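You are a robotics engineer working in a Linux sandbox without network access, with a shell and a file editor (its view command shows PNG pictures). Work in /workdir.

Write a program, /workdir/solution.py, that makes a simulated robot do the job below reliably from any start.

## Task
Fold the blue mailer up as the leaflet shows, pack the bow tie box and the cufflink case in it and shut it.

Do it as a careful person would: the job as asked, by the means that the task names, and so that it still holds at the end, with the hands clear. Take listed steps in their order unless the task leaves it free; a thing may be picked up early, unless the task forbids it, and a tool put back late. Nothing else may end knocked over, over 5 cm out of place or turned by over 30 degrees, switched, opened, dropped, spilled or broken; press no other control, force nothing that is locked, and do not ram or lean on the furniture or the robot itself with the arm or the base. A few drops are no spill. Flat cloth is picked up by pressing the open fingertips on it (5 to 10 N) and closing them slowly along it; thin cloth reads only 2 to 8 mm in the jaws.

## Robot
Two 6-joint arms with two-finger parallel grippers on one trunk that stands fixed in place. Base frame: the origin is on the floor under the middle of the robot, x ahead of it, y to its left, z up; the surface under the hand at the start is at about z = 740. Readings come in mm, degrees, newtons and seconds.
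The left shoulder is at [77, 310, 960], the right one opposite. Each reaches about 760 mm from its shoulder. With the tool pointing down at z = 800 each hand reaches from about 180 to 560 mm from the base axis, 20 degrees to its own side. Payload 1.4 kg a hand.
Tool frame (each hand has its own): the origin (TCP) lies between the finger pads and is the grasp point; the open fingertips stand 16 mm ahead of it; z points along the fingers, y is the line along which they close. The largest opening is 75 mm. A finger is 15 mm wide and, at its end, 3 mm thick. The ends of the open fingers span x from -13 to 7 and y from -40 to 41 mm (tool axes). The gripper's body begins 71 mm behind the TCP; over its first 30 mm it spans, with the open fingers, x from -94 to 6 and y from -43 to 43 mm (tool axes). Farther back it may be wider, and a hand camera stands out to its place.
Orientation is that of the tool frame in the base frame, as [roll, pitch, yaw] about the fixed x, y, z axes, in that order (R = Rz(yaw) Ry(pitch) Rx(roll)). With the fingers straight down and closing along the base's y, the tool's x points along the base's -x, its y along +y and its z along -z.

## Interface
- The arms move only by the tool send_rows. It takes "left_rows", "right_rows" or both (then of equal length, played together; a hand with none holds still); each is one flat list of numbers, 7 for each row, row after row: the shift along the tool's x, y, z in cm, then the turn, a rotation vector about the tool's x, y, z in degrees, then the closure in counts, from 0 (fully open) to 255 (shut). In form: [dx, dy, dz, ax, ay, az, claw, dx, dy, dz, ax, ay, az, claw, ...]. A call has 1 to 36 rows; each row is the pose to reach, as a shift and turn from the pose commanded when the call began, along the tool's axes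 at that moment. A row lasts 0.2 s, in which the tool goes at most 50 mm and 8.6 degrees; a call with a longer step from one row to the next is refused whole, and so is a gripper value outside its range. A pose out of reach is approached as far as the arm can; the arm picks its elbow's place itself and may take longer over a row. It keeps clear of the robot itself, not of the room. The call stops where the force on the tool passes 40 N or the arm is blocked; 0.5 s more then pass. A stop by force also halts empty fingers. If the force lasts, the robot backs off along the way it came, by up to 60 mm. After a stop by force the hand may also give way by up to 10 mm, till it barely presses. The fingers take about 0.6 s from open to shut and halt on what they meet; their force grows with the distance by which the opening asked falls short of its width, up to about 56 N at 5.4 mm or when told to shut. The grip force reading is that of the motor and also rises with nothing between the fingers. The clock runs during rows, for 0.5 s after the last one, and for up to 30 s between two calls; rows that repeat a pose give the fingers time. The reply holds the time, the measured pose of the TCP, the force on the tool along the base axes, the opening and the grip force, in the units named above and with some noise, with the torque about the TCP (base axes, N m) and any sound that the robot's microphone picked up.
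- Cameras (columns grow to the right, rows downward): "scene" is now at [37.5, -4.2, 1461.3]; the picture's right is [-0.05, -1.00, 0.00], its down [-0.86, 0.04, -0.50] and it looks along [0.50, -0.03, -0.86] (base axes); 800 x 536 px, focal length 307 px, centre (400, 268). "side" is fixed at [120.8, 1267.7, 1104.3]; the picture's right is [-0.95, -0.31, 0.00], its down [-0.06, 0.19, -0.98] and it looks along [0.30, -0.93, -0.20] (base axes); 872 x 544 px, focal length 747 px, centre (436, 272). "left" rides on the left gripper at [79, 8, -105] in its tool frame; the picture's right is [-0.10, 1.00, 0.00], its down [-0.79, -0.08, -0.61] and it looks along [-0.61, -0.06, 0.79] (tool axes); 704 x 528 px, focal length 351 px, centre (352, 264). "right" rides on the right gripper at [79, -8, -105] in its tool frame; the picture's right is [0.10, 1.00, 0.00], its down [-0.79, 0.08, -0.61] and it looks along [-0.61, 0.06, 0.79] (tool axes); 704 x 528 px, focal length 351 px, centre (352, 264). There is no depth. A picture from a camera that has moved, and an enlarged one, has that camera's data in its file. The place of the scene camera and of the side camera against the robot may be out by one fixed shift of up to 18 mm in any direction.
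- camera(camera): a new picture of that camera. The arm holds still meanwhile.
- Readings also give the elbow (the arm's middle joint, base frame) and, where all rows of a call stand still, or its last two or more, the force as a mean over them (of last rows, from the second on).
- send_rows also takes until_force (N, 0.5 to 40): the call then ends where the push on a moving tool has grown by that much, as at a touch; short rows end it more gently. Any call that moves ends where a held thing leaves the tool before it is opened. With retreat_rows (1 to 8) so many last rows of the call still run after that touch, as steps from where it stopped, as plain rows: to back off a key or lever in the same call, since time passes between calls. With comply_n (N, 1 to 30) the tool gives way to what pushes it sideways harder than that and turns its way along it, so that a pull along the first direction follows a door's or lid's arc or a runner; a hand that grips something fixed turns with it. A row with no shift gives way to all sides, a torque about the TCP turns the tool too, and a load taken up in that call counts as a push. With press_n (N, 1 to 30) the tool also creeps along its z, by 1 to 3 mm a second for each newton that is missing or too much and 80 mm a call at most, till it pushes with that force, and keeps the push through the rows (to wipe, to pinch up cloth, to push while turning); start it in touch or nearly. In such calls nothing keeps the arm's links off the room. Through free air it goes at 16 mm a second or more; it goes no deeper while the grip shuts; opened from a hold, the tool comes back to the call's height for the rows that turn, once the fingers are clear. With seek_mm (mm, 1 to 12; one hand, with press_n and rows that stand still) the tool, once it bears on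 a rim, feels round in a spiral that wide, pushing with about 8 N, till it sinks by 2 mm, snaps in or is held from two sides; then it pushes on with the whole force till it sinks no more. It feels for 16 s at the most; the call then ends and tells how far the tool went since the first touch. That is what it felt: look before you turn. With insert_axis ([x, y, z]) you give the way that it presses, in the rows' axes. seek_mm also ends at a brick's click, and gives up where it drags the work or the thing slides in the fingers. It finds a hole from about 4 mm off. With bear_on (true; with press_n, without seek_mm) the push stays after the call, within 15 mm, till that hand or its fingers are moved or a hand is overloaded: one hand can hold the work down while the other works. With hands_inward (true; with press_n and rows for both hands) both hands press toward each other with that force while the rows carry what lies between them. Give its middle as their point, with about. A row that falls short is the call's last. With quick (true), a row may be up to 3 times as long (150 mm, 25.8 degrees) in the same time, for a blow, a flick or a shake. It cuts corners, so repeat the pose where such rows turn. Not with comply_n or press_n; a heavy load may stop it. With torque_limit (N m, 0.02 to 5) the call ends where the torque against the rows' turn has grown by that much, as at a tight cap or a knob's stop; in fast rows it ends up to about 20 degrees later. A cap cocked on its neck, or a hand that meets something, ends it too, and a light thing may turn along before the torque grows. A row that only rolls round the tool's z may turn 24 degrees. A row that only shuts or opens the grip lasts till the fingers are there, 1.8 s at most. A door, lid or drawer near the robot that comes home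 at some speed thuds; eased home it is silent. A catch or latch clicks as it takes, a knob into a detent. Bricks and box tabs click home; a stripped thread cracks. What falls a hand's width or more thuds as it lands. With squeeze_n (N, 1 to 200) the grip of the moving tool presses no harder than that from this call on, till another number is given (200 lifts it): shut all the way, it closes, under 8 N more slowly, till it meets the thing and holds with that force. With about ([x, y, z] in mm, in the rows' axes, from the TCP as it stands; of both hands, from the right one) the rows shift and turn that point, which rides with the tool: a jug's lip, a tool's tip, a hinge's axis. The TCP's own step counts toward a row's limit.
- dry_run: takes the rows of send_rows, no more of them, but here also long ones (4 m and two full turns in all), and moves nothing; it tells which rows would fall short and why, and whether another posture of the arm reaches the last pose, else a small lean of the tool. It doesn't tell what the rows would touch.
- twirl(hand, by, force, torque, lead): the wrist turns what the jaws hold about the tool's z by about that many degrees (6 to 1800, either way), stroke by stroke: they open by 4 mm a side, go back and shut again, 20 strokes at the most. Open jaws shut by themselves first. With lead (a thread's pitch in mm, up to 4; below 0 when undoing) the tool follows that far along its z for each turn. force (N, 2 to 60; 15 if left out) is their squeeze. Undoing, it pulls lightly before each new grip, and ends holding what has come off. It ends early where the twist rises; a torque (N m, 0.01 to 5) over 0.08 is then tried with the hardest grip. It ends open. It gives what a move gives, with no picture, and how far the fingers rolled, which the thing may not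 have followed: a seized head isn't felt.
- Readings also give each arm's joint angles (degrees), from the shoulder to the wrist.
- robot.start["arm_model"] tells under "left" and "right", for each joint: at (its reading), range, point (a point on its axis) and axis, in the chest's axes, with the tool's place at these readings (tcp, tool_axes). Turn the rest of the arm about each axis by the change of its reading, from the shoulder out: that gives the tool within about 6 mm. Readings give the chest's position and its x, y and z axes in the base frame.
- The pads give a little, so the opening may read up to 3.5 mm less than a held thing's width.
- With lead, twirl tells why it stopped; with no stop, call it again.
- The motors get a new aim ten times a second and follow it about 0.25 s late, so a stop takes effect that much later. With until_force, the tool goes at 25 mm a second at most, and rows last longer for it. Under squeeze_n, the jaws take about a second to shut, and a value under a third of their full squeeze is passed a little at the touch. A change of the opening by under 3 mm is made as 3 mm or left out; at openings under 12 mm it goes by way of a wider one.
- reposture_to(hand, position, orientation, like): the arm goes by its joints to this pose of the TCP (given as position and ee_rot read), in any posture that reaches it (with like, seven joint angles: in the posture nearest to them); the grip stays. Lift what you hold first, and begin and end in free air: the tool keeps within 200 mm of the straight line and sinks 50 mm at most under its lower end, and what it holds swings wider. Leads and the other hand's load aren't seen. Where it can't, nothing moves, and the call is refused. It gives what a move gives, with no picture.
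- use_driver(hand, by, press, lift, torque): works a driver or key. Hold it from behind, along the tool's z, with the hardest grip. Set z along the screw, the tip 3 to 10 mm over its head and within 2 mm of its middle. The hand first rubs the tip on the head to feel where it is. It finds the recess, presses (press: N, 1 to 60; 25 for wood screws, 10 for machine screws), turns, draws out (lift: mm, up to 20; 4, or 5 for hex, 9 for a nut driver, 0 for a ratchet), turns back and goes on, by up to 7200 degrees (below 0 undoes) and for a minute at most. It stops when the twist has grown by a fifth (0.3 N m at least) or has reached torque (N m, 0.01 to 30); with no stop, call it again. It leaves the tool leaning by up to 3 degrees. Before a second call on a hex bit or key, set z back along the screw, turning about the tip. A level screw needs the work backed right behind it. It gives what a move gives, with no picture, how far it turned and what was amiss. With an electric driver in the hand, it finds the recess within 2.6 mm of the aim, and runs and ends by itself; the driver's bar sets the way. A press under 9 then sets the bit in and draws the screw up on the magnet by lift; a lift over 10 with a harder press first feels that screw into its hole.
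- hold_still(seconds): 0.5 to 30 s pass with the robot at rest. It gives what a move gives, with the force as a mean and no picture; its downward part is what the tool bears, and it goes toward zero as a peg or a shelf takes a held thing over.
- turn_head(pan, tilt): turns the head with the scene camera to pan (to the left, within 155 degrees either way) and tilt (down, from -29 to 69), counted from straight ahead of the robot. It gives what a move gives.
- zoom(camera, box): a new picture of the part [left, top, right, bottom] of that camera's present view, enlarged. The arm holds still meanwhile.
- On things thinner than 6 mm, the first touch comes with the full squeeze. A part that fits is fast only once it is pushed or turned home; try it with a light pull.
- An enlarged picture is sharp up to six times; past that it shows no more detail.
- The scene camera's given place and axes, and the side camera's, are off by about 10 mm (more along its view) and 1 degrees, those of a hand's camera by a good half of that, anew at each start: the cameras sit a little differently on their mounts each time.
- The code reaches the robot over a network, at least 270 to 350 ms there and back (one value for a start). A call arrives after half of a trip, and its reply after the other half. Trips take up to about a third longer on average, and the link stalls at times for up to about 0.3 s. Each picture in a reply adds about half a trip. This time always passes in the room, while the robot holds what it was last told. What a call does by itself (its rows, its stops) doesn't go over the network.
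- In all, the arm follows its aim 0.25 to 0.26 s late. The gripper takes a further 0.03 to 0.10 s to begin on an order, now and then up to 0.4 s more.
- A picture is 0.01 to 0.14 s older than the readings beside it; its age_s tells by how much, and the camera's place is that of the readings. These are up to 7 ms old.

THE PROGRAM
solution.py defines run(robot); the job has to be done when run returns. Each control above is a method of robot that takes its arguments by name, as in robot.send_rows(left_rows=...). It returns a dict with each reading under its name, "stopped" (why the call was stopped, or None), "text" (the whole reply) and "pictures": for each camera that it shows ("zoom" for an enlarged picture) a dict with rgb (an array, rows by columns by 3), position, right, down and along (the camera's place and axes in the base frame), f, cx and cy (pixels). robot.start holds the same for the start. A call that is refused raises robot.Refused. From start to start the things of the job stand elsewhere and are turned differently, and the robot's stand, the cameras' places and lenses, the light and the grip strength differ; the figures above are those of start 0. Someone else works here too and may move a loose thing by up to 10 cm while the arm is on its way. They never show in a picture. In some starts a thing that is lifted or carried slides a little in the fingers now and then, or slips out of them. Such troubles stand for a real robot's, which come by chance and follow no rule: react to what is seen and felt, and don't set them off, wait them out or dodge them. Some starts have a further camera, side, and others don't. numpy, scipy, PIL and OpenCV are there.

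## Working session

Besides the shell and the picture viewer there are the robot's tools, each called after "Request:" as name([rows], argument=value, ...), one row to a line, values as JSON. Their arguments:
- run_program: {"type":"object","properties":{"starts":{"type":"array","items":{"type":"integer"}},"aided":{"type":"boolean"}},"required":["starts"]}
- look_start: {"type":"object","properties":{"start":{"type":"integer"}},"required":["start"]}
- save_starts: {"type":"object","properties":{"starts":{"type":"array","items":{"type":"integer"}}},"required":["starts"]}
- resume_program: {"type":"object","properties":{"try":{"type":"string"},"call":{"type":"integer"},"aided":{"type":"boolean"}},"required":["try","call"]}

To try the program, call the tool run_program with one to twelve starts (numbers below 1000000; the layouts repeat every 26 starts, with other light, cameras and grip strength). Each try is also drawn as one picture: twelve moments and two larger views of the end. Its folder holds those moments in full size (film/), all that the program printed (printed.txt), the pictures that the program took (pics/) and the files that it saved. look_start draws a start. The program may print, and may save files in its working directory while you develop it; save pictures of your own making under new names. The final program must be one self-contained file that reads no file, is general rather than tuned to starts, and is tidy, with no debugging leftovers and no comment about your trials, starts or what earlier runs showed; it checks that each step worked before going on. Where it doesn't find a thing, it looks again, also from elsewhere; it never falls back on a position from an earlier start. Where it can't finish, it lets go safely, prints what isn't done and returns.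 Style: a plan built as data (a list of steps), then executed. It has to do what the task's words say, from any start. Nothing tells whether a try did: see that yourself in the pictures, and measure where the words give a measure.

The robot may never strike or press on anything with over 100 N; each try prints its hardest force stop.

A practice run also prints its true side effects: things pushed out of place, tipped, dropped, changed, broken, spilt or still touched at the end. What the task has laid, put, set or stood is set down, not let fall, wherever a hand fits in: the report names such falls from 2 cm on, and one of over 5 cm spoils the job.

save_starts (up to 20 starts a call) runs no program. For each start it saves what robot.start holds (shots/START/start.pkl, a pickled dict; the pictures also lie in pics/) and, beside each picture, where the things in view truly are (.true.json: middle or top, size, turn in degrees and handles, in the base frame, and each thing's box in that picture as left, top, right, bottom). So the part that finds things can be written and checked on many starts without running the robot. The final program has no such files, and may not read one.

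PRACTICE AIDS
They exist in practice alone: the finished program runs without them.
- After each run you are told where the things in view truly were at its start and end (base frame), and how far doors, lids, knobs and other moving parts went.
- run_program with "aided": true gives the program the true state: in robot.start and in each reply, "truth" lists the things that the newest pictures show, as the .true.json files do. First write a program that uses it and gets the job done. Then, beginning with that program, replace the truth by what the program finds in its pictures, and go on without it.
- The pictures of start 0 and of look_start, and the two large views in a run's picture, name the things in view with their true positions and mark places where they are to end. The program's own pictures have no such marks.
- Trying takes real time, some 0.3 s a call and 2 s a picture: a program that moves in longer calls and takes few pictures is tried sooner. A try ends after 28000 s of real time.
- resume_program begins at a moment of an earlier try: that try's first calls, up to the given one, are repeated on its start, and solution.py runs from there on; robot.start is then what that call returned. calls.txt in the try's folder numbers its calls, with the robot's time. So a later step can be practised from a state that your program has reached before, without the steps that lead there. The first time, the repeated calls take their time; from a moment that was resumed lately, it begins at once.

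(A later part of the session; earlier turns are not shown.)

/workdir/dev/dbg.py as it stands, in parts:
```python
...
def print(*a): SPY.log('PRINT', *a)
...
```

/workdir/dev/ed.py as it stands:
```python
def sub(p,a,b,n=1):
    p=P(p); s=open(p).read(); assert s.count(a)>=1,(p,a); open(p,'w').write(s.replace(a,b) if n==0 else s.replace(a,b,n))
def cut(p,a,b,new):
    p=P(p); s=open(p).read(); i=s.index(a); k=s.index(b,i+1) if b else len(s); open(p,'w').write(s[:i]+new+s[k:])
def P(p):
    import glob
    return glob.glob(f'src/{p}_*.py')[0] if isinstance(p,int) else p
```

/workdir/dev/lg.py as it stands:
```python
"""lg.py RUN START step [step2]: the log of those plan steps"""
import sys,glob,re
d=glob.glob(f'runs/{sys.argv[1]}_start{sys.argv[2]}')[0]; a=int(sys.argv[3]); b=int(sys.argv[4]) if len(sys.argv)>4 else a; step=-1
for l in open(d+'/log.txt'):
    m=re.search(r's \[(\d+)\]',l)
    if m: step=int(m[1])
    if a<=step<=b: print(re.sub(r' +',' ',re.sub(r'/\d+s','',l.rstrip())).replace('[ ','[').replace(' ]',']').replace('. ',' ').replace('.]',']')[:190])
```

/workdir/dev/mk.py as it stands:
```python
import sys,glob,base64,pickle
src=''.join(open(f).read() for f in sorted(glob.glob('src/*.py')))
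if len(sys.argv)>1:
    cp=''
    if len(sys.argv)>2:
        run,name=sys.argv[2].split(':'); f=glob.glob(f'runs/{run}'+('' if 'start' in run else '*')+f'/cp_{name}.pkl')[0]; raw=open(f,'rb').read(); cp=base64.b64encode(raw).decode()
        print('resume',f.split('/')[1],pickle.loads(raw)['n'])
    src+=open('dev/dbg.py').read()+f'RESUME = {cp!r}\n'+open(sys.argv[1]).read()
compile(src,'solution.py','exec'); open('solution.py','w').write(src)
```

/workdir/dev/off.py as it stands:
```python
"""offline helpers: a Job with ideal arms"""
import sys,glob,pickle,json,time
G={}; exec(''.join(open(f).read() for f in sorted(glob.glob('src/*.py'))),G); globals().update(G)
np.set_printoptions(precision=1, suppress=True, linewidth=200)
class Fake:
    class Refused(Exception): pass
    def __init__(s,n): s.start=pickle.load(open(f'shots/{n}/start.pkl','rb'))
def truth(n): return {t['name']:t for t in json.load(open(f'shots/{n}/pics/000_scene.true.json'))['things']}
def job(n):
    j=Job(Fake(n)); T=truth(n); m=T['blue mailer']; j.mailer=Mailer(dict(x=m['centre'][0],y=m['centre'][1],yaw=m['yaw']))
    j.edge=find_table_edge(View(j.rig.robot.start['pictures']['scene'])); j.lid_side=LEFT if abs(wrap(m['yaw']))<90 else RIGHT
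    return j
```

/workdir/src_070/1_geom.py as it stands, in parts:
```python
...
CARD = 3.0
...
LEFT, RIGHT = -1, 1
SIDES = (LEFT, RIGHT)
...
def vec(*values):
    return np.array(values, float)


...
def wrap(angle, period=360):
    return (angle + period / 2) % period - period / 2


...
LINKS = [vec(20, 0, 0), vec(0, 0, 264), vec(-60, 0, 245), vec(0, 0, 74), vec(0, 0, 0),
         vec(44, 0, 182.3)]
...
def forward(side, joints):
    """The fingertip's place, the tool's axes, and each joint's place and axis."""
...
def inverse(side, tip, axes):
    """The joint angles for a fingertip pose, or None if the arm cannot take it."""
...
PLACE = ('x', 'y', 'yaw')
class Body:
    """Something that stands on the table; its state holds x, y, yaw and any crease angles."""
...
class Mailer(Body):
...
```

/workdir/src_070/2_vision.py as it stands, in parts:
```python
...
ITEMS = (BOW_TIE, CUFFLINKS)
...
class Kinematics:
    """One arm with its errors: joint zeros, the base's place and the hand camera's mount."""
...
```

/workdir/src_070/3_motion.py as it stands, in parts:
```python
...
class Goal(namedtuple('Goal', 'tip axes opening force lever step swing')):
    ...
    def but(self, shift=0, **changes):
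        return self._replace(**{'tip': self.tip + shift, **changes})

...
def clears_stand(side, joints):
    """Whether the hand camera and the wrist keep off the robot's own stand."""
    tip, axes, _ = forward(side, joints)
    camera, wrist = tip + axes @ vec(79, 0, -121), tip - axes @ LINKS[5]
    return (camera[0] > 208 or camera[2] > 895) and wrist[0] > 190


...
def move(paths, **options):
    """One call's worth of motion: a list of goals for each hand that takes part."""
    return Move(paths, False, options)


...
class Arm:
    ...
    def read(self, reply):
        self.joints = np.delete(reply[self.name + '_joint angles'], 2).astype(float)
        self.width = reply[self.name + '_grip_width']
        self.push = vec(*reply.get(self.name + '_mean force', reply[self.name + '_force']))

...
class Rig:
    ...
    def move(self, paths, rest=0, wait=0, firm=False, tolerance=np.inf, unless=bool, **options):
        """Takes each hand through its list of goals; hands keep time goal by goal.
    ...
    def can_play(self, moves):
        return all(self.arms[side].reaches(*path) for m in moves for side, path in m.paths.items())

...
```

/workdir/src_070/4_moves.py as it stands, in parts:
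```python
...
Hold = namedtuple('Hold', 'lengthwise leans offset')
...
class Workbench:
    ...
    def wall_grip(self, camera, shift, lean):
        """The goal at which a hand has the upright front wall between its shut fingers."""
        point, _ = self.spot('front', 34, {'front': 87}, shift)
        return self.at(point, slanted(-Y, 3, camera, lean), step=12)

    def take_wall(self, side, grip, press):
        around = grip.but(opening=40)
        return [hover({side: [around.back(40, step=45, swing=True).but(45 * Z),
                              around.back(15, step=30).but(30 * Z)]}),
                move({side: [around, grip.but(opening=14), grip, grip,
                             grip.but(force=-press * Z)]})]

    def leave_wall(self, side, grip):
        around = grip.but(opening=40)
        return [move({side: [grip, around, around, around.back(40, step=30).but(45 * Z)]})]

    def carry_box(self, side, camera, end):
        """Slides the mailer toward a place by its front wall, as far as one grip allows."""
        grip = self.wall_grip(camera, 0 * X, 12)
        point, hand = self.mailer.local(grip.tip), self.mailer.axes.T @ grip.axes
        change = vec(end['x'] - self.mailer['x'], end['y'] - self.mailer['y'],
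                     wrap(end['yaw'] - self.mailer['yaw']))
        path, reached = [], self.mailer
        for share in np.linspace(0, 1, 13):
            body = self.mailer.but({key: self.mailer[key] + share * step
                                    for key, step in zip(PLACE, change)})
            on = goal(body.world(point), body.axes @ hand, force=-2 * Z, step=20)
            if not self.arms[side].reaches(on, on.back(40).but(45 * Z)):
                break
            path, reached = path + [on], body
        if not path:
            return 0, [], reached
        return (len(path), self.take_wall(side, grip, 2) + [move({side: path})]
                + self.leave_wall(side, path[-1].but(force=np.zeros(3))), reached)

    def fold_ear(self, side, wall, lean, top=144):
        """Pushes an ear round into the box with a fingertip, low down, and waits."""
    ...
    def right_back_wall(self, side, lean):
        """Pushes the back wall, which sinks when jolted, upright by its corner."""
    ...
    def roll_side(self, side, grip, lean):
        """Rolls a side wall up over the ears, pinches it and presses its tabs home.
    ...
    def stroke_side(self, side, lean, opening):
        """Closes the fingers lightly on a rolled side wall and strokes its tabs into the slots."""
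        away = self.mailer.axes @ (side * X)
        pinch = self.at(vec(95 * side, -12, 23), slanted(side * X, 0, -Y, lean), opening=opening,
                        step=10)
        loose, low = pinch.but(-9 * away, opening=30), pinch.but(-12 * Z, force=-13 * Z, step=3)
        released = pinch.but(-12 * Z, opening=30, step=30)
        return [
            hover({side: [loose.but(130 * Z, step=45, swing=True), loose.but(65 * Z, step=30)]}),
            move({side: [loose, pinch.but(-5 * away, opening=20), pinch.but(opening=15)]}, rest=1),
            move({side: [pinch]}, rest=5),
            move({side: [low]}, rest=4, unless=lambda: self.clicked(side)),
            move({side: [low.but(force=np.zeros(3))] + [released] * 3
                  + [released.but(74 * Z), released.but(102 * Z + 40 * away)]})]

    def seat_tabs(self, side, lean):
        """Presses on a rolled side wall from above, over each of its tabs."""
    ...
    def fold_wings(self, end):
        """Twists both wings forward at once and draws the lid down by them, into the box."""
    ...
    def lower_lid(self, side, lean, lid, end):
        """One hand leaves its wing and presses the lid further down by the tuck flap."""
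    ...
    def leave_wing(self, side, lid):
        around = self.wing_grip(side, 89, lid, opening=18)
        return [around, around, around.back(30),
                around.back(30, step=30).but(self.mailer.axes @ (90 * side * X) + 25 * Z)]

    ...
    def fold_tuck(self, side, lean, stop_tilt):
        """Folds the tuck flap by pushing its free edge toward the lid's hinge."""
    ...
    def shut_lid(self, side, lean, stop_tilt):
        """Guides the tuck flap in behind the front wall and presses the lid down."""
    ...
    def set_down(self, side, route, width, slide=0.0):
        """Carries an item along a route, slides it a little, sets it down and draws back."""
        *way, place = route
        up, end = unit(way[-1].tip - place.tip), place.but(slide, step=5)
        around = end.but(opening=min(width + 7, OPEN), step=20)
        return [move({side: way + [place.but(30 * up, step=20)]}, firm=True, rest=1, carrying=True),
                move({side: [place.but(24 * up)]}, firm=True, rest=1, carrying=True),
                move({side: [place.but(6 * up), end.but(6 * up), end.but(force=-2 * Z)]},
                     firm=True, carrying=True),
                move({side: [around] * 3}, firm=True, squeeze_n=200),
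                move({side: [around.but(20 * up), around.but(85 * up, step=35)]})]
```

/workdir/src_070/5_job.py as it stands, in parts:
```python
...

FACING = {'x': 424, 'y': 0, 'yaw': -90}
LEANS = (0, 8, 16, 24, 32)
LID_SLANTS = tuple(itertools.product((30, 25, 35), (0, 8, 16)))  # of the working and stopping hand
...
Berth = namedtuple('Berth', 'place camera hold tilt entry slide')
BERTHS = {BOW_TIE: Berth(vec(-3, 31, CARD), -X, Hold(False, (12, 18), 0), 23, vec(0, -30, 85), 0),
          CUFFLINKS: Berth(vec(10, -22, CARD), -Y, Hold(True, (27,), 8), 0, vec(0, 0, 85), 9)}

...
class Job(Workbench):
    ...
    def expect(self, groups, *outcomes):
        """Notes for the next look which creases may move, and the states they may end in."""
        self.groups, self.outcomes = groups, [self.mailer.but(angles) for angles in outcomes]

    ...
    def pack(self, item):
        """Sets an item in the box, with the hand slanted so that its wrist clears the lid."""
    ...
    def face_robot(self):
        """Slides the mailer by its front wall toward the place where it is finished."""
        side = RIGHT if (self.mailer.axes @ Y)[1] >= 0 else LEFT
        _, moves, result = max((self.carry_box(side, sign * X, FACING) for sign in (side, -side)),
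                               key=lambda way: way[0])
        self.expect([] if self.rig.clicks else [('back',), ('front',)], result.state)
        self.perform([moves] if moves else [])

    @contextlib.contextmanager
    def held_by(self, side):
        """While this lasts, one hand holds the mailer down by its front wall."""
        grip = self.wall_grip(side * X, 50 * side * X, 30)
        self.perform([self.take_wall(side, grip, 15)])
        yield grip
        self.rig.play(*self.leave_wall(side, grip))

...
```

View /workdir/view/s.png

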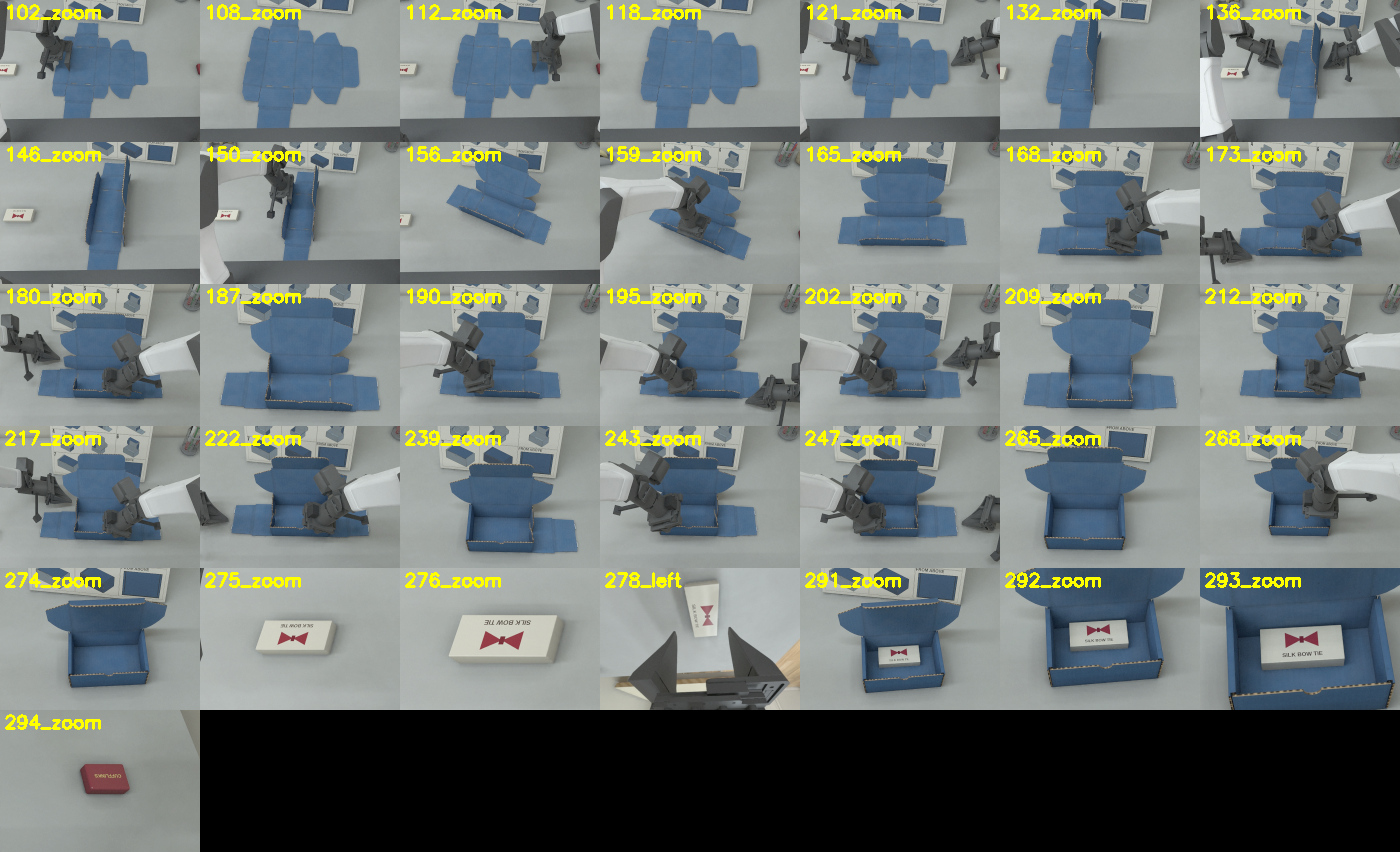

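```bash
cd /workdir; python3 - <<'E'
for s in (106,108,109,114,116):
    L=[l.split() for l in open(f'/workdir/runs/070_start{s}/calls.txt')]
    t=[float(l[1]) for l in L]; k=[l[3][:4] for l in L]
    for i in range(10,len(L)-3):
        if k[i]=='repo' and k[i+1]=='send' and k[i+2]=='repo' and 380<t[i]<720:
            print(s,' '.join('%s%.1f'%({'send':'s','hold':'H','zoom':'z','dry_':'d','repo':'R','came':'c'}[k[j]],t[j]-t[j-1]) for j in range(i-20,i+1)), 'at call',i+1)
E
grep -h "passed its limit" runs/06[1-4]*/log.txt | grep PRINT | cut -c1-130; grep -l "side wall in: a move\|tabs home: a move" runs/06[1-5]*/log.txt; python3 dev/lg.py 064 41 13 13 | cut -c1-170
```

```text
106 s3.9 z0.4 s4.0 s4.9 s1.4 s3.5 z0.3 d2.3 s4.3 z0.3 s3.5 d0.3 s4.1 z0.3 s3.1 s2.1 s2.0 s2.4 s2.5 s3.4 R1.1 at call 226
108 s2.3 d0.4 s2.2 z0.4 s1.9 s2.0 s1.5 s5.3 s2.6 H6.9 s1.9 s1.2 s1.0 s1.9 s1.8 s1.5 s1.9 s2.4 s2.4 s3.6 R1.0 at call 196
109 z0.3 s3.2 s2.2 d0.4 s2.1 z0.3 s1.8 s2.0 s1.4 s5.2 s2.6 H6.8 s1.9 s1.2 s1.2 s2.3 s2.1 s2.4 s2.4 s3.4 R1.1 at call 206
114 s3.1 s2.5 s3.9 z0.4 d2.2 s4.2 z0.4 s3.7 d0.4 s3.9 z0.4 s4.9 s1.9 s1.3 s1.1 s2.3 s2.1 s2.5 s2.5 s3.7 R1.1 at call 277
116 s3.6 d0.4 s3.0 z0.3 s1.9 s2.1 s1.4 s5.3 s2.7 H6.8 s2.2 s1.2 s1.2 s1.7 s1.2 s1.7 s2.6 s2.4 s2.6 s3.6 R1.1 at call 257
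116 s8.2 s1.6 s1.2 s1.8 s1.5 s1.6 s1.9 s3.6 z0.3 z0.9 z0.6 z0.7 z0.5 s2.5 c0.4 s2.4 s2.0 s2.1 s2.4 s1.3 R1.0 at call 289
385/981s PRINT fold the tuck flap: a move was stopped in row 27 (right hand): the force on the tool passed its limit at 40 N (the 
247/586s PRINT click the right tabs home: a move was stopped in row 2 (right hand): the force on the tool passed its limit at 40 N
96/176s PRINT bend up the front wall: a move was stopped in row 11 (left hand): the force on the tool passed its limit at 40 N (th
84/143s PRINT bend up the front wall: a move was stopped in row 12 (left hand): the force on the tool passed its limit at 40 N (th
231/547s PRINT roll the right side wall in: a move was stopped in row 6 (right hand): the force on the tool passed its limit at 47
runs/062_start17/log.txt
runs/064_start37/log.txt
183 [13] roll the left side wall in
187  r[50.8 -63.2 31.5] F[0 2 19] w2.2 F=87 B=77 M[429 -7 742] y-91 t0
191  l[-88.1 63.5 46.4] F[-0 5 -2] w0.0 F=89 B=92 M[429 -7 744] y-91 t2
192  l[-180.2 78.1 66] F[2 -8 3] w0.0 F=87 B=92 M[429 -7 742] y-91 t0
196  r[54.1 -60.4 38.2] F[-3 4 -0] w2.2 F=87 B=92 M[428 -7 749] y-90 t4
197  l[-222 -8.3 5.7] F[-4 3 -2] w0.0 F=87 B=92 M[430 -10 748] y-91 t4
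198  r[55.4 -64.5 31.2] F[6 -3 16] w2.2 li=3 F=88 lt=4 lo=6 B=92 M[429 -12 742] y-91 t0
199  l[-89.4 -10.1 74.7] F[-5 -4 3] w70.2 lt=66 li=22 lo=90 F=88 B=92 M[429 -12 741] y-91 t0
201  l[-91.2 -9.4 16.8] F[2 -0 3] w44.6 lo=89 li=64 lt=98 F=88 B=91 M[429 -12 741] y-91 t0
202 !! stopped in row 4 (left hand): the held thing left the tool; the commanded pose is now the measured one
204  l[-91.1 -10.1 19.9] F[5 4 -4] w13.1 lo=90 li=105 lt=70 F=88 B=91 M[429 -10 742] y-91 t0
205 !! stopped in row 2 (left hand): the held thing left the tool; the commanded pose is now the measured one
207  l[-93.8 -10 19] F[3 3 -4] w9.3 lo=90 li=110 lt=70 F=88 B=91 M[429 -10 742] y-91 t0
208 !! heard: click, click
208  l[-93.5 -11.5 5.7] F[1 0 12] w9.4 lo=90 li=100 lt=80 F=88 B=91 M[429 -10 741] y-91 t0
209  l[-135.5 -9.6 114.1] F[4 4 -2] w30.4 F=88 lt=81 lo=90 li=99 B=91 M[429 -10 742] y-91 t0
210  r[69 -63.1 113.1] F[-3 1 -2] w40.2 lt=81 lo=90 li=99 F=88 M[429 -10 741] y-91 t0
214 see 0.88 [428.1 -3.4 -89.4] err [-0.9 6.6 1.6] t0 B=86/? lo=89/?
```

```bash
cd /workdir && python3 - <<'E'
import glob,re
for d in sorted(glob.glob('runs/06[24]_start*')):
    L=open(d+'/log.txt').read().split('\n'); out=[]
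    for i,l in enumerate(L):
        m=re.search(r'\. [lr]\[ *([-\d.]+) +([-\d.]+) +([-\d.]+) *\] F\[ *([-\d.]+) +([-\d.]+) +([-\d.]+) *\] w([\d.]+)',l)
        if m and 8<float(m[7])<11 and 85<abs(float(m[1]))<102 and float(m[3])<30:
            t=re.search(r' [lr]t=(\d+)',l); out.append('%sz%.0f/F%.0f/t%s'%('*'*L[i-1].count('click'),float(m[3]),float(m[6]),t and t[1]))
    print(d[5:].replace('start',''),' '.join(out))
E
python3 dev/lg.py 064 37 15 15 | cut -c1-150 | tail -14 | head -8
```

```text
062_14 
062_17 z21/F-2/t82 z4/F16/t84 z19/F0/t69 z8/F13/t69 z27/F-0/t77 z16/F21/t80
062_2 z25/F-2/t82 z3/F11/t83 z20/F-3/t70 **z5/F13/t81
062_23 z21/F-3/t72 **z6/F14/t81 **z21/F-3/t83 z4/F11/t84
062_25 z22/F-2/t81 z4/F13/t82 z21/F-2/t83 z4/F15/t85
062_3 z21/F-1/t82 z5/F15/t85 z22/F-0/t69 z4/F12/t81
062_5 z23/F-0/t69 **z4/F14/t81 z20/F-2/t80 **z5/F14/t81
062_9 z4/F12/t81 z22/F-2/t80 **z7/F15/t82
064_14 **z22/F-1/t82 z5/F15/t83 z20/F-3/t79 **z4/F12/t81
064_27 z20/F-5/t73 **z4/F11/t81 z20/F-4/t74 **z5/F11/t81
064_30 **z18/F-3/t83 z4/F14/t84 z20/F-1/tNone **z19/F-3/t82 z5/F15/t84
064_32 **z21/F-2/t84 z4/F13/t85 z21/F-3/t71 **z4/F11/t81
064_33 z21/F0/t69 z4/F12/t80 z18/F-4/t70 **z6/F13/t80
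064_34 z20/F-3/t79 **z4/F15/t82 z22/F-2/t79 **z5/F13/t81
064_37 z20/F-1/t80 **z3/F13/t82 z20/F-2/t83
064_39 z21/F-2/t82 z3/F12/t84 **z20/F-1/t82 z5/F14/t83
064_41 z19/F-4/t70 **z6/F12/t80 z22/F0/t69 z5/F9/t69 z25/F1/t70 **z4/F12/t81
064_42 z19/F-3/t70 **z4/F12/t80 z23/F0/t69 z7/F12/t69
223  l[-56.5 -65.5 30] F[-7 -4 17] w2.0 ri=4 F=88 rt=4 ro=7 B=88 M[430 1 742] y-91 t0
224  r[90.4 -8.8 69.5] F[6 -4 3] w70.2 rt=85 ri=11 ro=90 F=89 M[430 1 742] y-91 t0
226  r[90.2 -10.1 14.9] F[-2 -0 3] w43.8 ro=90 ri=60 rt=99 F=89 B=88 M[430 1 742] y-91 t0
227  r[90.7 -8.2 19.7] F[-3 3 -0] w15.1 ro=89 ri=101 rt=72 F=89 B=88 M[430 1 742] y-91 t0
228 !! heard: click, click
228 !! stopped in row 2 (right hand): the held thing left the tool; the commanded pose is now the measured one
230  r[94.7 -9.7 20] F[-2 2 -2] w9.0 ro=90 ri=97 rt=83 F=89 B=89 M[431 -1 742] y-91 t0
231 !! stopped in row 6 (right hand): the force on the tool passed its limit at 47 N (the readings are from after the stop); the commanded pose is now
```

```bash
cd /workdir && cat > dev/t1.py <<'E'
exec(open('dev/off.py').read())
j=job(0)
for x,y,yaw in ((400,0,-90),(410,20,-96),(410,20,-84),(424,0,-90)):
    j.mailer=Mailer(dict(x=x,y=y,yaw=yaw,back=89,front=88,lid=4,tuck=15))
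    for s in SIDES:
      for g in j.leave_wing(s,39)[1:]:
        q=inverse(s,g.tip,g.axes)
        if q is None: print(x,y,yaw,s,'none'); continue
        tip,axes,_=forward(s,q); print(x,y,yaw,s,q.round(),'cam',(tip+axes@vec(79,0,-121)).round(),'wrist',(tip-axes@LINKS[5]).round(),clears_stand(s,q))
E
python3 dev/t1.py | awk 'NR<=12 || NR>18'; python3 - <<'E'
import glob,cv2,numpy as np
t=[]
for s in (107,111,116):
    fs=sorted(glob.glob(f'/workdir/runs/070_start{s}/pics/*.png')); names=[f.split('/')[-1][:-4] for f in fs]
    hand=[i for i,n in enumerate(names) if 'right' in n or 'left' in n]
    last=hand[-4]
    for i in (hand[-5],hand[-5]+2,hand[-5]+3,last,last+3,len(fs)-2):
        im=cv2.resize(cv2.imread(fs[i]),(233,170),interpolation=cv2.INTER_AREA); im=((im/255.)**.65*255).astype(np.uint8)
        cv2.putText(im,f'{s} {names[i]}',(4,18),0,.5,(0,255,255),2); t.append(im)
cv2.imwrite('/workdir/view/s.png',np.vstack([np.hstack(t[i:i+6]) for i in range(0,len(t),6)]))
E
```

```text
400 0 -90 -1 [ 54.  23. 154. -64. 141.  18.] cam [243.  90. 795.] wrist [215.  89. 929.] True
400 0 -90 -1 [ 59.  18. 158. -59. 145.  22.] cam [214.  90. 803.] wrist [186.  89. 937.] False
400 0 -90 -1 [ 44.  -1. 174. -63. 131.  13.] cam [214. 180. 828.] wrist [186. 179. 962.] False
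400 0 -90 1 [ 54.  23. 154. -64. 141.  18.] cam [243. -90. 795.] wrist [215. -89. 929.] True
400 0 -90 1 [ 59.  18. 158. -59. 145.  22.] cam [214. -90. 803.] wrist [186. -89. 937.] False
400 0 -90 1 [ 44.  -1. 174. -63. 131.  13.] cam [ 214. -180.  828.] wrist [ 186. -179.  962.] False
410 20 -96 -1 [ 44.  24. 159. -74. 126.  11.] cam [263. 126. 795.] wrist [236. 128. 929.] True
410 20 -96 -1 [ 49.  19. 164. -73. 131.  13.] cam [234. 129. 803.] wrist [207. 131. 937.] True
410 20 -96 -1 [ 27.   2. 175. -71. 110.   5.] cam [244. 219. 828.] wrist [216. 221. 962.] True
410 20 -96 1 [ 58.  25. 145. -50. 150.  27.] cam [244. -53. 795.] wrist [217. -49. 929.] True
410 20 -96 1 [ 63.  21. 147. -41. 154.  33.] cam [215. -50. 803.] wrist [188. -47. 937.] False
410 20 -96 1 [ 54.   2. 166. -50. 146.  23.] cam [ 206. -140.  828.] wrist [ 179. -136.  962.] False
424 0 -90 -1 [ 50.  25. 151. -64. 137.  16.] cam [267.  90. 795.] wrist [239.  89. 929.] True
424 0 -90 -1 [ 54.  20. 155. -61. 141.  19.] cam [238.  90. 803.] wrist [210.  89. 937.] True
424 0 -90 -1 [ 39.   4. 170. -65. 127.  11.] cam [238. 180. 828.] wrist [210. 179. 962.] True
424 0 -90 1 [ 50.  25. 151. -64. 137.  16.] cam [267. -90. 795.] wrist [239. -89. 929.] True
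424 0 -90 1 [ 54.  20. 155. -61. 141.  19.] cam [238. -90. 803.] wrist [210. -89. 937.] True
424 0 -90 1 [ 39.   4. 170. -65. 127.  11.] cam [ 238. -180.  828.] wrist [ 210. -179.  962.] True
```

View /workdir/view/s.png

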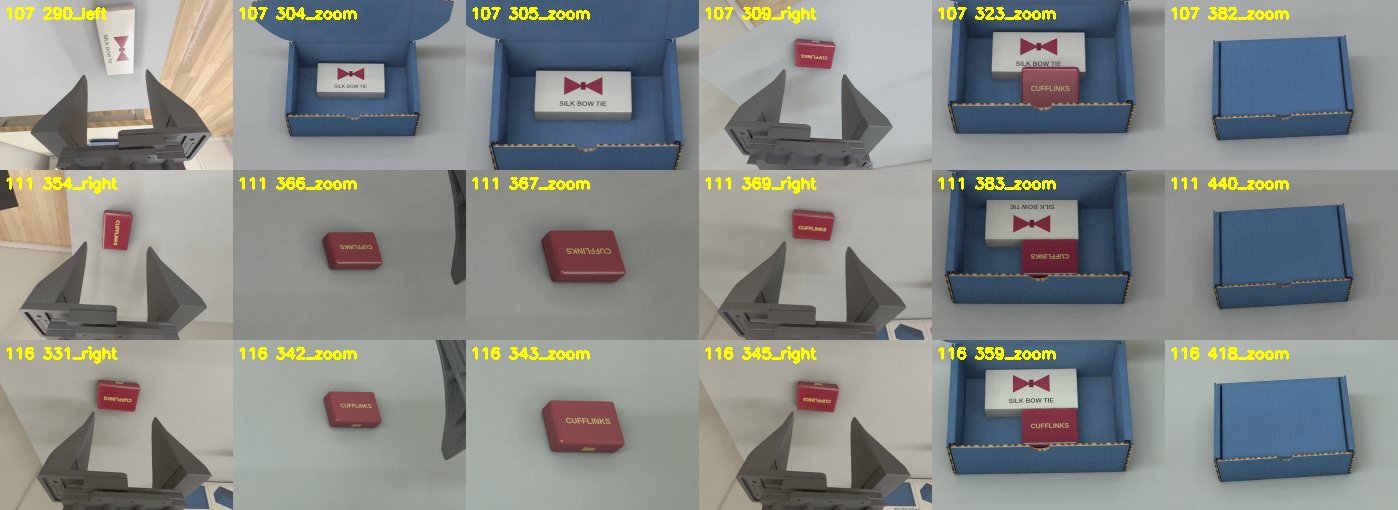

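```bash
cd /workdir && cat > dev/reach.py <<'E'
"""share of random arm errors and box poses for which each late step is in reach, by the box's x"""
exec(open('dev/off.py').read())
j=job(0); rng=np.random.default_rng(1); ok=lambda c: any(map(j.rig.can_play,c))
def checks(m):
    r={}
    j.mailer=m.but({'back':85,'front':87})
    r['hold']=all(ok([j.take_wall(s,g,15)+j.leave_wall(s,g)]) for s in SIDES for g in [j.wall_grip(s*X,50*s*X,30)])
    r['ears']=all(ok(j.fold_ear(s,w,l) for l in LEANS) for s in SIDES for w in ('front','back'))
    r['right']=all(ok(j.right_back_wall(s,l) for l in (0,6,12)) for s in SIDES)
    r['roll']=all(ok(j.roll_side(s,j.wall_grip(-s*X,-50*s*X,30),l) for l in (25,20,15)) for s in SIDES)
    r['roll25']=all(ok(j.roll_side(s,j.wall_grip(-s*X,-50*s*X,30),l) for l in (25,)) for s in SIDES)
    r['seat']=all(ok(j.seat_tabs(s,l) for l in (5,10)) for s in SIDES)
    j.mailer=m.but({'back':89,'front':88,'lid':4,'tuck':15})
    r['wings']=ok(j.fold_wings(39)+j.lower_lid(RIGHT,l,39,70) for l in (25,15,35))
    j.mailer=j.mailer.but({'lid':55}); r['tuck']=ok(j.fold_tuck(RIGHT,*s) for s in LID_SLANTS)
    j.mailer=j.mailer.but({'lid':45,'tuck':70}); r['shut']=ok(j.shut_lid(RIGHT,*s) for s in LID_SLANTS)
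    return r
for x in map(int,sys.argv[1:]):
    R=[]
    for k in range(14):
        for s in SIDES: j.arms[s].model=Kinematics(s,rng.normal(size=18)*Kinematics.SPREAD*np.r_[np.ones(6)*.8,.3,.3,.5,np.ones(9)])
        R.append(checks(Mailer(dict(x=x,y=rng.uniform(-20,20),yaw=-90+rng.uniform(-6,6)))))
    print(x,{k:sum(r[k] for r in R) for k in R[0]})
E
OMP_NUM_THREADS=1 python3 dev/reach.py 405 413 420 428 436 444 455
```

```text
405 {'hold': 14, 'ears': 4, 'right': 14, 'roll': 14, 'roll25': 14, 'seat': 14, 'wings': 1, 'tuck': 14, 'shut': 14}
413 {'hold': 14, 'ears': 4, 'right': 14, 'roll': 14, 'roll25': 14, 'seat': 14, 'wings': 2, 'tuck': 14, 'shut': 14}
420 {'hold': 14, 'ears': 12, 'right': 14, 'roll': 14, 'roll25': 14, 'seat': 14, 'wings': 12, 'tuck': 14, 'shut': 14}
428 {'hold': 14, 'ears': 12, 'right': 14, 'roll': 14, 'roll25': 14, 'seat': 14, 'wings': 14, 'tuck': 14, 'shut': 14}
436 {'hold': 14, 'ears': 14, 'right': 14, 'roll': 14, 'roll25': 14, 'seat': 14, 'wings': 14, 'tuck': 14, 'shut': 14}
444 {'hold': 14, 'ears': 14, 'right': 14, 'roll': 14, 'roll25': 14, 'seat': 14, 'wings': 14, 'tuck': 14, 'shut': 14}
455 {'hold': 14, 'ears': 14, 'right': 14, 'roll': 14, 'roll25': 14, 'seat': 14, 'wings': 14, 'tuck': 14, 'shut': 14}
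```

```bash
cd /workdir && python3 - <<'E'
exec(open('dev/ed.py').read())
sub(5,"FACING = {'x': 424,","FACING = {'x': 438,")
sub(5,"Berth(vec(10, -22, CARD), -Y, Hold(True, (27,), 8), 0, vec(0, 0, 85), 9)","Berth(vec(10, -25, CARD), -Y, Hold(True, (27,), 8), 0, vec(0, 0, 85), 12)")
sub(4,"move({side: [place.but(6 * up), end.but(6 * up), end.but(force=-2 * Z)]},","move({side: [place.but(11 * up), end.but(5 * up), end.but(force=-2 * Z)]},")
sub(4,"pinch.but(-12 * Z, force=-13 * Z, step=3)\n","pinch.but(-12 * Z, force=-13 * Z, step=1.3)\n")
sub(4,"""        loose, low = pinch.but(-9 * away, opening=30), pinch.but(-12 * Z, force=-13 * Z, step=1.3)
        released = pinch.but(-12 * Z, opening=30, step=30)
""","""        loose, low = pinch.but(-9 * away, opening=30), pinch.but(-12 * Z, force=-13 * Z, step=1.3)
        relaxed = pinch.but(-12 * Z)
        released = relaxed.but(opening=30, step=30)
""")
sub(4,"""            move({side: [low.but(force=np.zeros(3))] + [released] * 3
                  + [released.but(74 * Z), released.but(102 * Z + 40 * away)]})]""","""            move({side: [relaxed.but(step=3)] + [released] * 4
                  + [released.but(74 * Z), released.but(102 * Z + 40 * away)]})]""")
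sub(4,"""        relaxed = pinch.but(-12 * Z)
        released = relaxed.but(opening=30, step=30)
""","""        relaxed = pinch.but(-12 * Z, step=3)
        released = relaxed.but(opening=30, step=30)
""")
sub(4,"[relaxed.but(step=3)] + [released] * 4","[relaxed] + [released] * 4")
sub(4,'''    def carry_box(self, side, camera, end):
        """Slides the mailer toward a place by its front wall, as far as one grip allows."""
        grip = self.wall_grip(camera, 0 * X, 12)
''','''    def side_grip(self, side):
        """A grip on the front wall near an arm's own end, with the wrist well clear of the lid."""
        return self.wall_grip(side * X, 50 * side * X, 30)

    def carry_box(self, side, grip, end):
        """Slides the mailer toward a place by its front wall, as far as one grip allows."""
''')
cut(5,"        side = RIGHT if (self.mailer.axes @ Y)[1] >= 0 else LEFT\n","        self.expect([] if self.rig.clicks",'''        side = RIGHT if (self.mailer.axes @ Y)[1] >= 0 else LEFT
        if self.rig.clicks or abs(wrap(self.mailer['yaw'] - FACING['yaw'])) < 20:
            grips = [(hand, self.side_grip(hand)) for hand in (side, -side)]
        else:
            grips = [(side, self.wall_grip(sign * X, 0 * X, 12)) for sign in (side, -side)]
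        _, moves, result = max((self.carry_box(*grip, FACING) for grip in grips),
                               key=lambda way: way[0])
''')
sub(5,"        grip = self.wall_grip(side * X, 50 * side * X, 30)\n","        grip = self.side_grip(side)\n")
E
cat > dev/t1.py <<'E'
exec(open('dev/off.py').read())
j=job(0); rng=np.random.default_rng(1)
class Done(Exception): pass
def play(*m): raise Done
j.rig.play=play; j.park=lambda item: None
for x in (425,438,450,460):
    n={}
    for k in range(10):
        for s in SIDES: j.arms[s].model=Kinematics(s,rng.normal(size=18)*Kinematics.SPREAD*np.r_[np.ones(6)*.8,.3,.3,.5,np.ones(9)])
        j.mailer=Mailer(dict(x=x,y=rng.uniform(-20,20),yaw=-90+rng.uniform(-6,6),front=88,back=89))
        for it in ITEMS:
            j.items[it]=Body(dict(x=370,y=-465*it.side,yaw=90)); j.unsure=set()
            try: j.pack(it)
            except Done: n[it.name]=n.get(it.name,0)+1
    print(x,n)
for s in SIDES: j.arms[s].model=Kinematics(s)
for pose in ((438,0,-72),(438,0,-108),(400,0,-90),(480,0,-90),(438,90,-90),(438,-90,-90),(460,196,-90),(430,40,-60),(430,-40,-125),(380,60,-80),(500,-50,-100)):
    j.mailer=Mailer(dict(zip(PLACE,pose),front=88,back=89))
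    print(pose,[ (lambda r:(r[0],j.rig.can_play(r[1])))(j.carry_box(s,j.side_grip(s),FACING)) for s in SIDES])
for ls in SIDES:
  for x in (400,430):
    j.lid_side=ls; j.mailer=Mailer(dict(x=x,y=100*ls,yaw=90+90*ls,front=88,back=85)); out=[]
    for k in range(3):
        side = RIGHT if (j.mailer.axes @ Y)[1] >= 0 else LEFT
        n,m,res=max((j.carry_box(side,j.wall_grip(sign*X,0*X,12),FACING) for sign in (side,-side)),key=lambda w:w[0]); j.mailer=res; out.append((n,[round(res[k]) for k in PLACE]))
    print(ls,x,out)
E
OMP_NUM_THREADS=1 python3 dev/t1.py
```

```text
425 {'bow tie box': 10, 'cufflink case': 10}
438 {'bow tie box': 10, 'cufflink case': 10}
450 {'bow tie box': 10, 'cufflink case': 10}
460 {'bow tie box': 10, 'cufflink case': 10}
(438, 0, -72) [(13, True), (13, True)]
(438, 0, -108) [(13, True), (13, True)]
(400, 0, -90) [(13, True), (13, True)]
(480, 0, -90) [(13, True), (13, True)]
(438, 90, -90) [(13, True), (13, True)]
(438, -90, -90) [(13, True), (13, True)]
(460, 196, -90) [(13, True), (13, True)]
(430, 40, -60) [(13, True), (13, True)]
(430, -40, -125) [(13, True), (13, True)]
(380, 60, -80) [(13, True), (13, True)]
(500, -50, -100) [(13, True), (13, True)]
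-1 400 [(10, [428, -25, -68]), (13, [438, 0, -90]), (13, [438, 0, -90])]
-1 430 [(10, [436, -25, -68]), (13, [438, 0, -90]), (13, [438, 0, -90])]
1 400 [(10, [428, 25, 248]), (13, [438, 0, 270]), (13, [438, 0, 270])]
1 430 [(10, [436, 25, 248]), (13, [438, 0, 270]), (13, [438, 0, 270])]
```

```bash
cd /workdir && awk 'length>100' src/*.py | head; python3 dev/mk.py && wc solution.py && python3 -m py_compile solution.py
```

```text
 2042 11559 98659 solution.py
```

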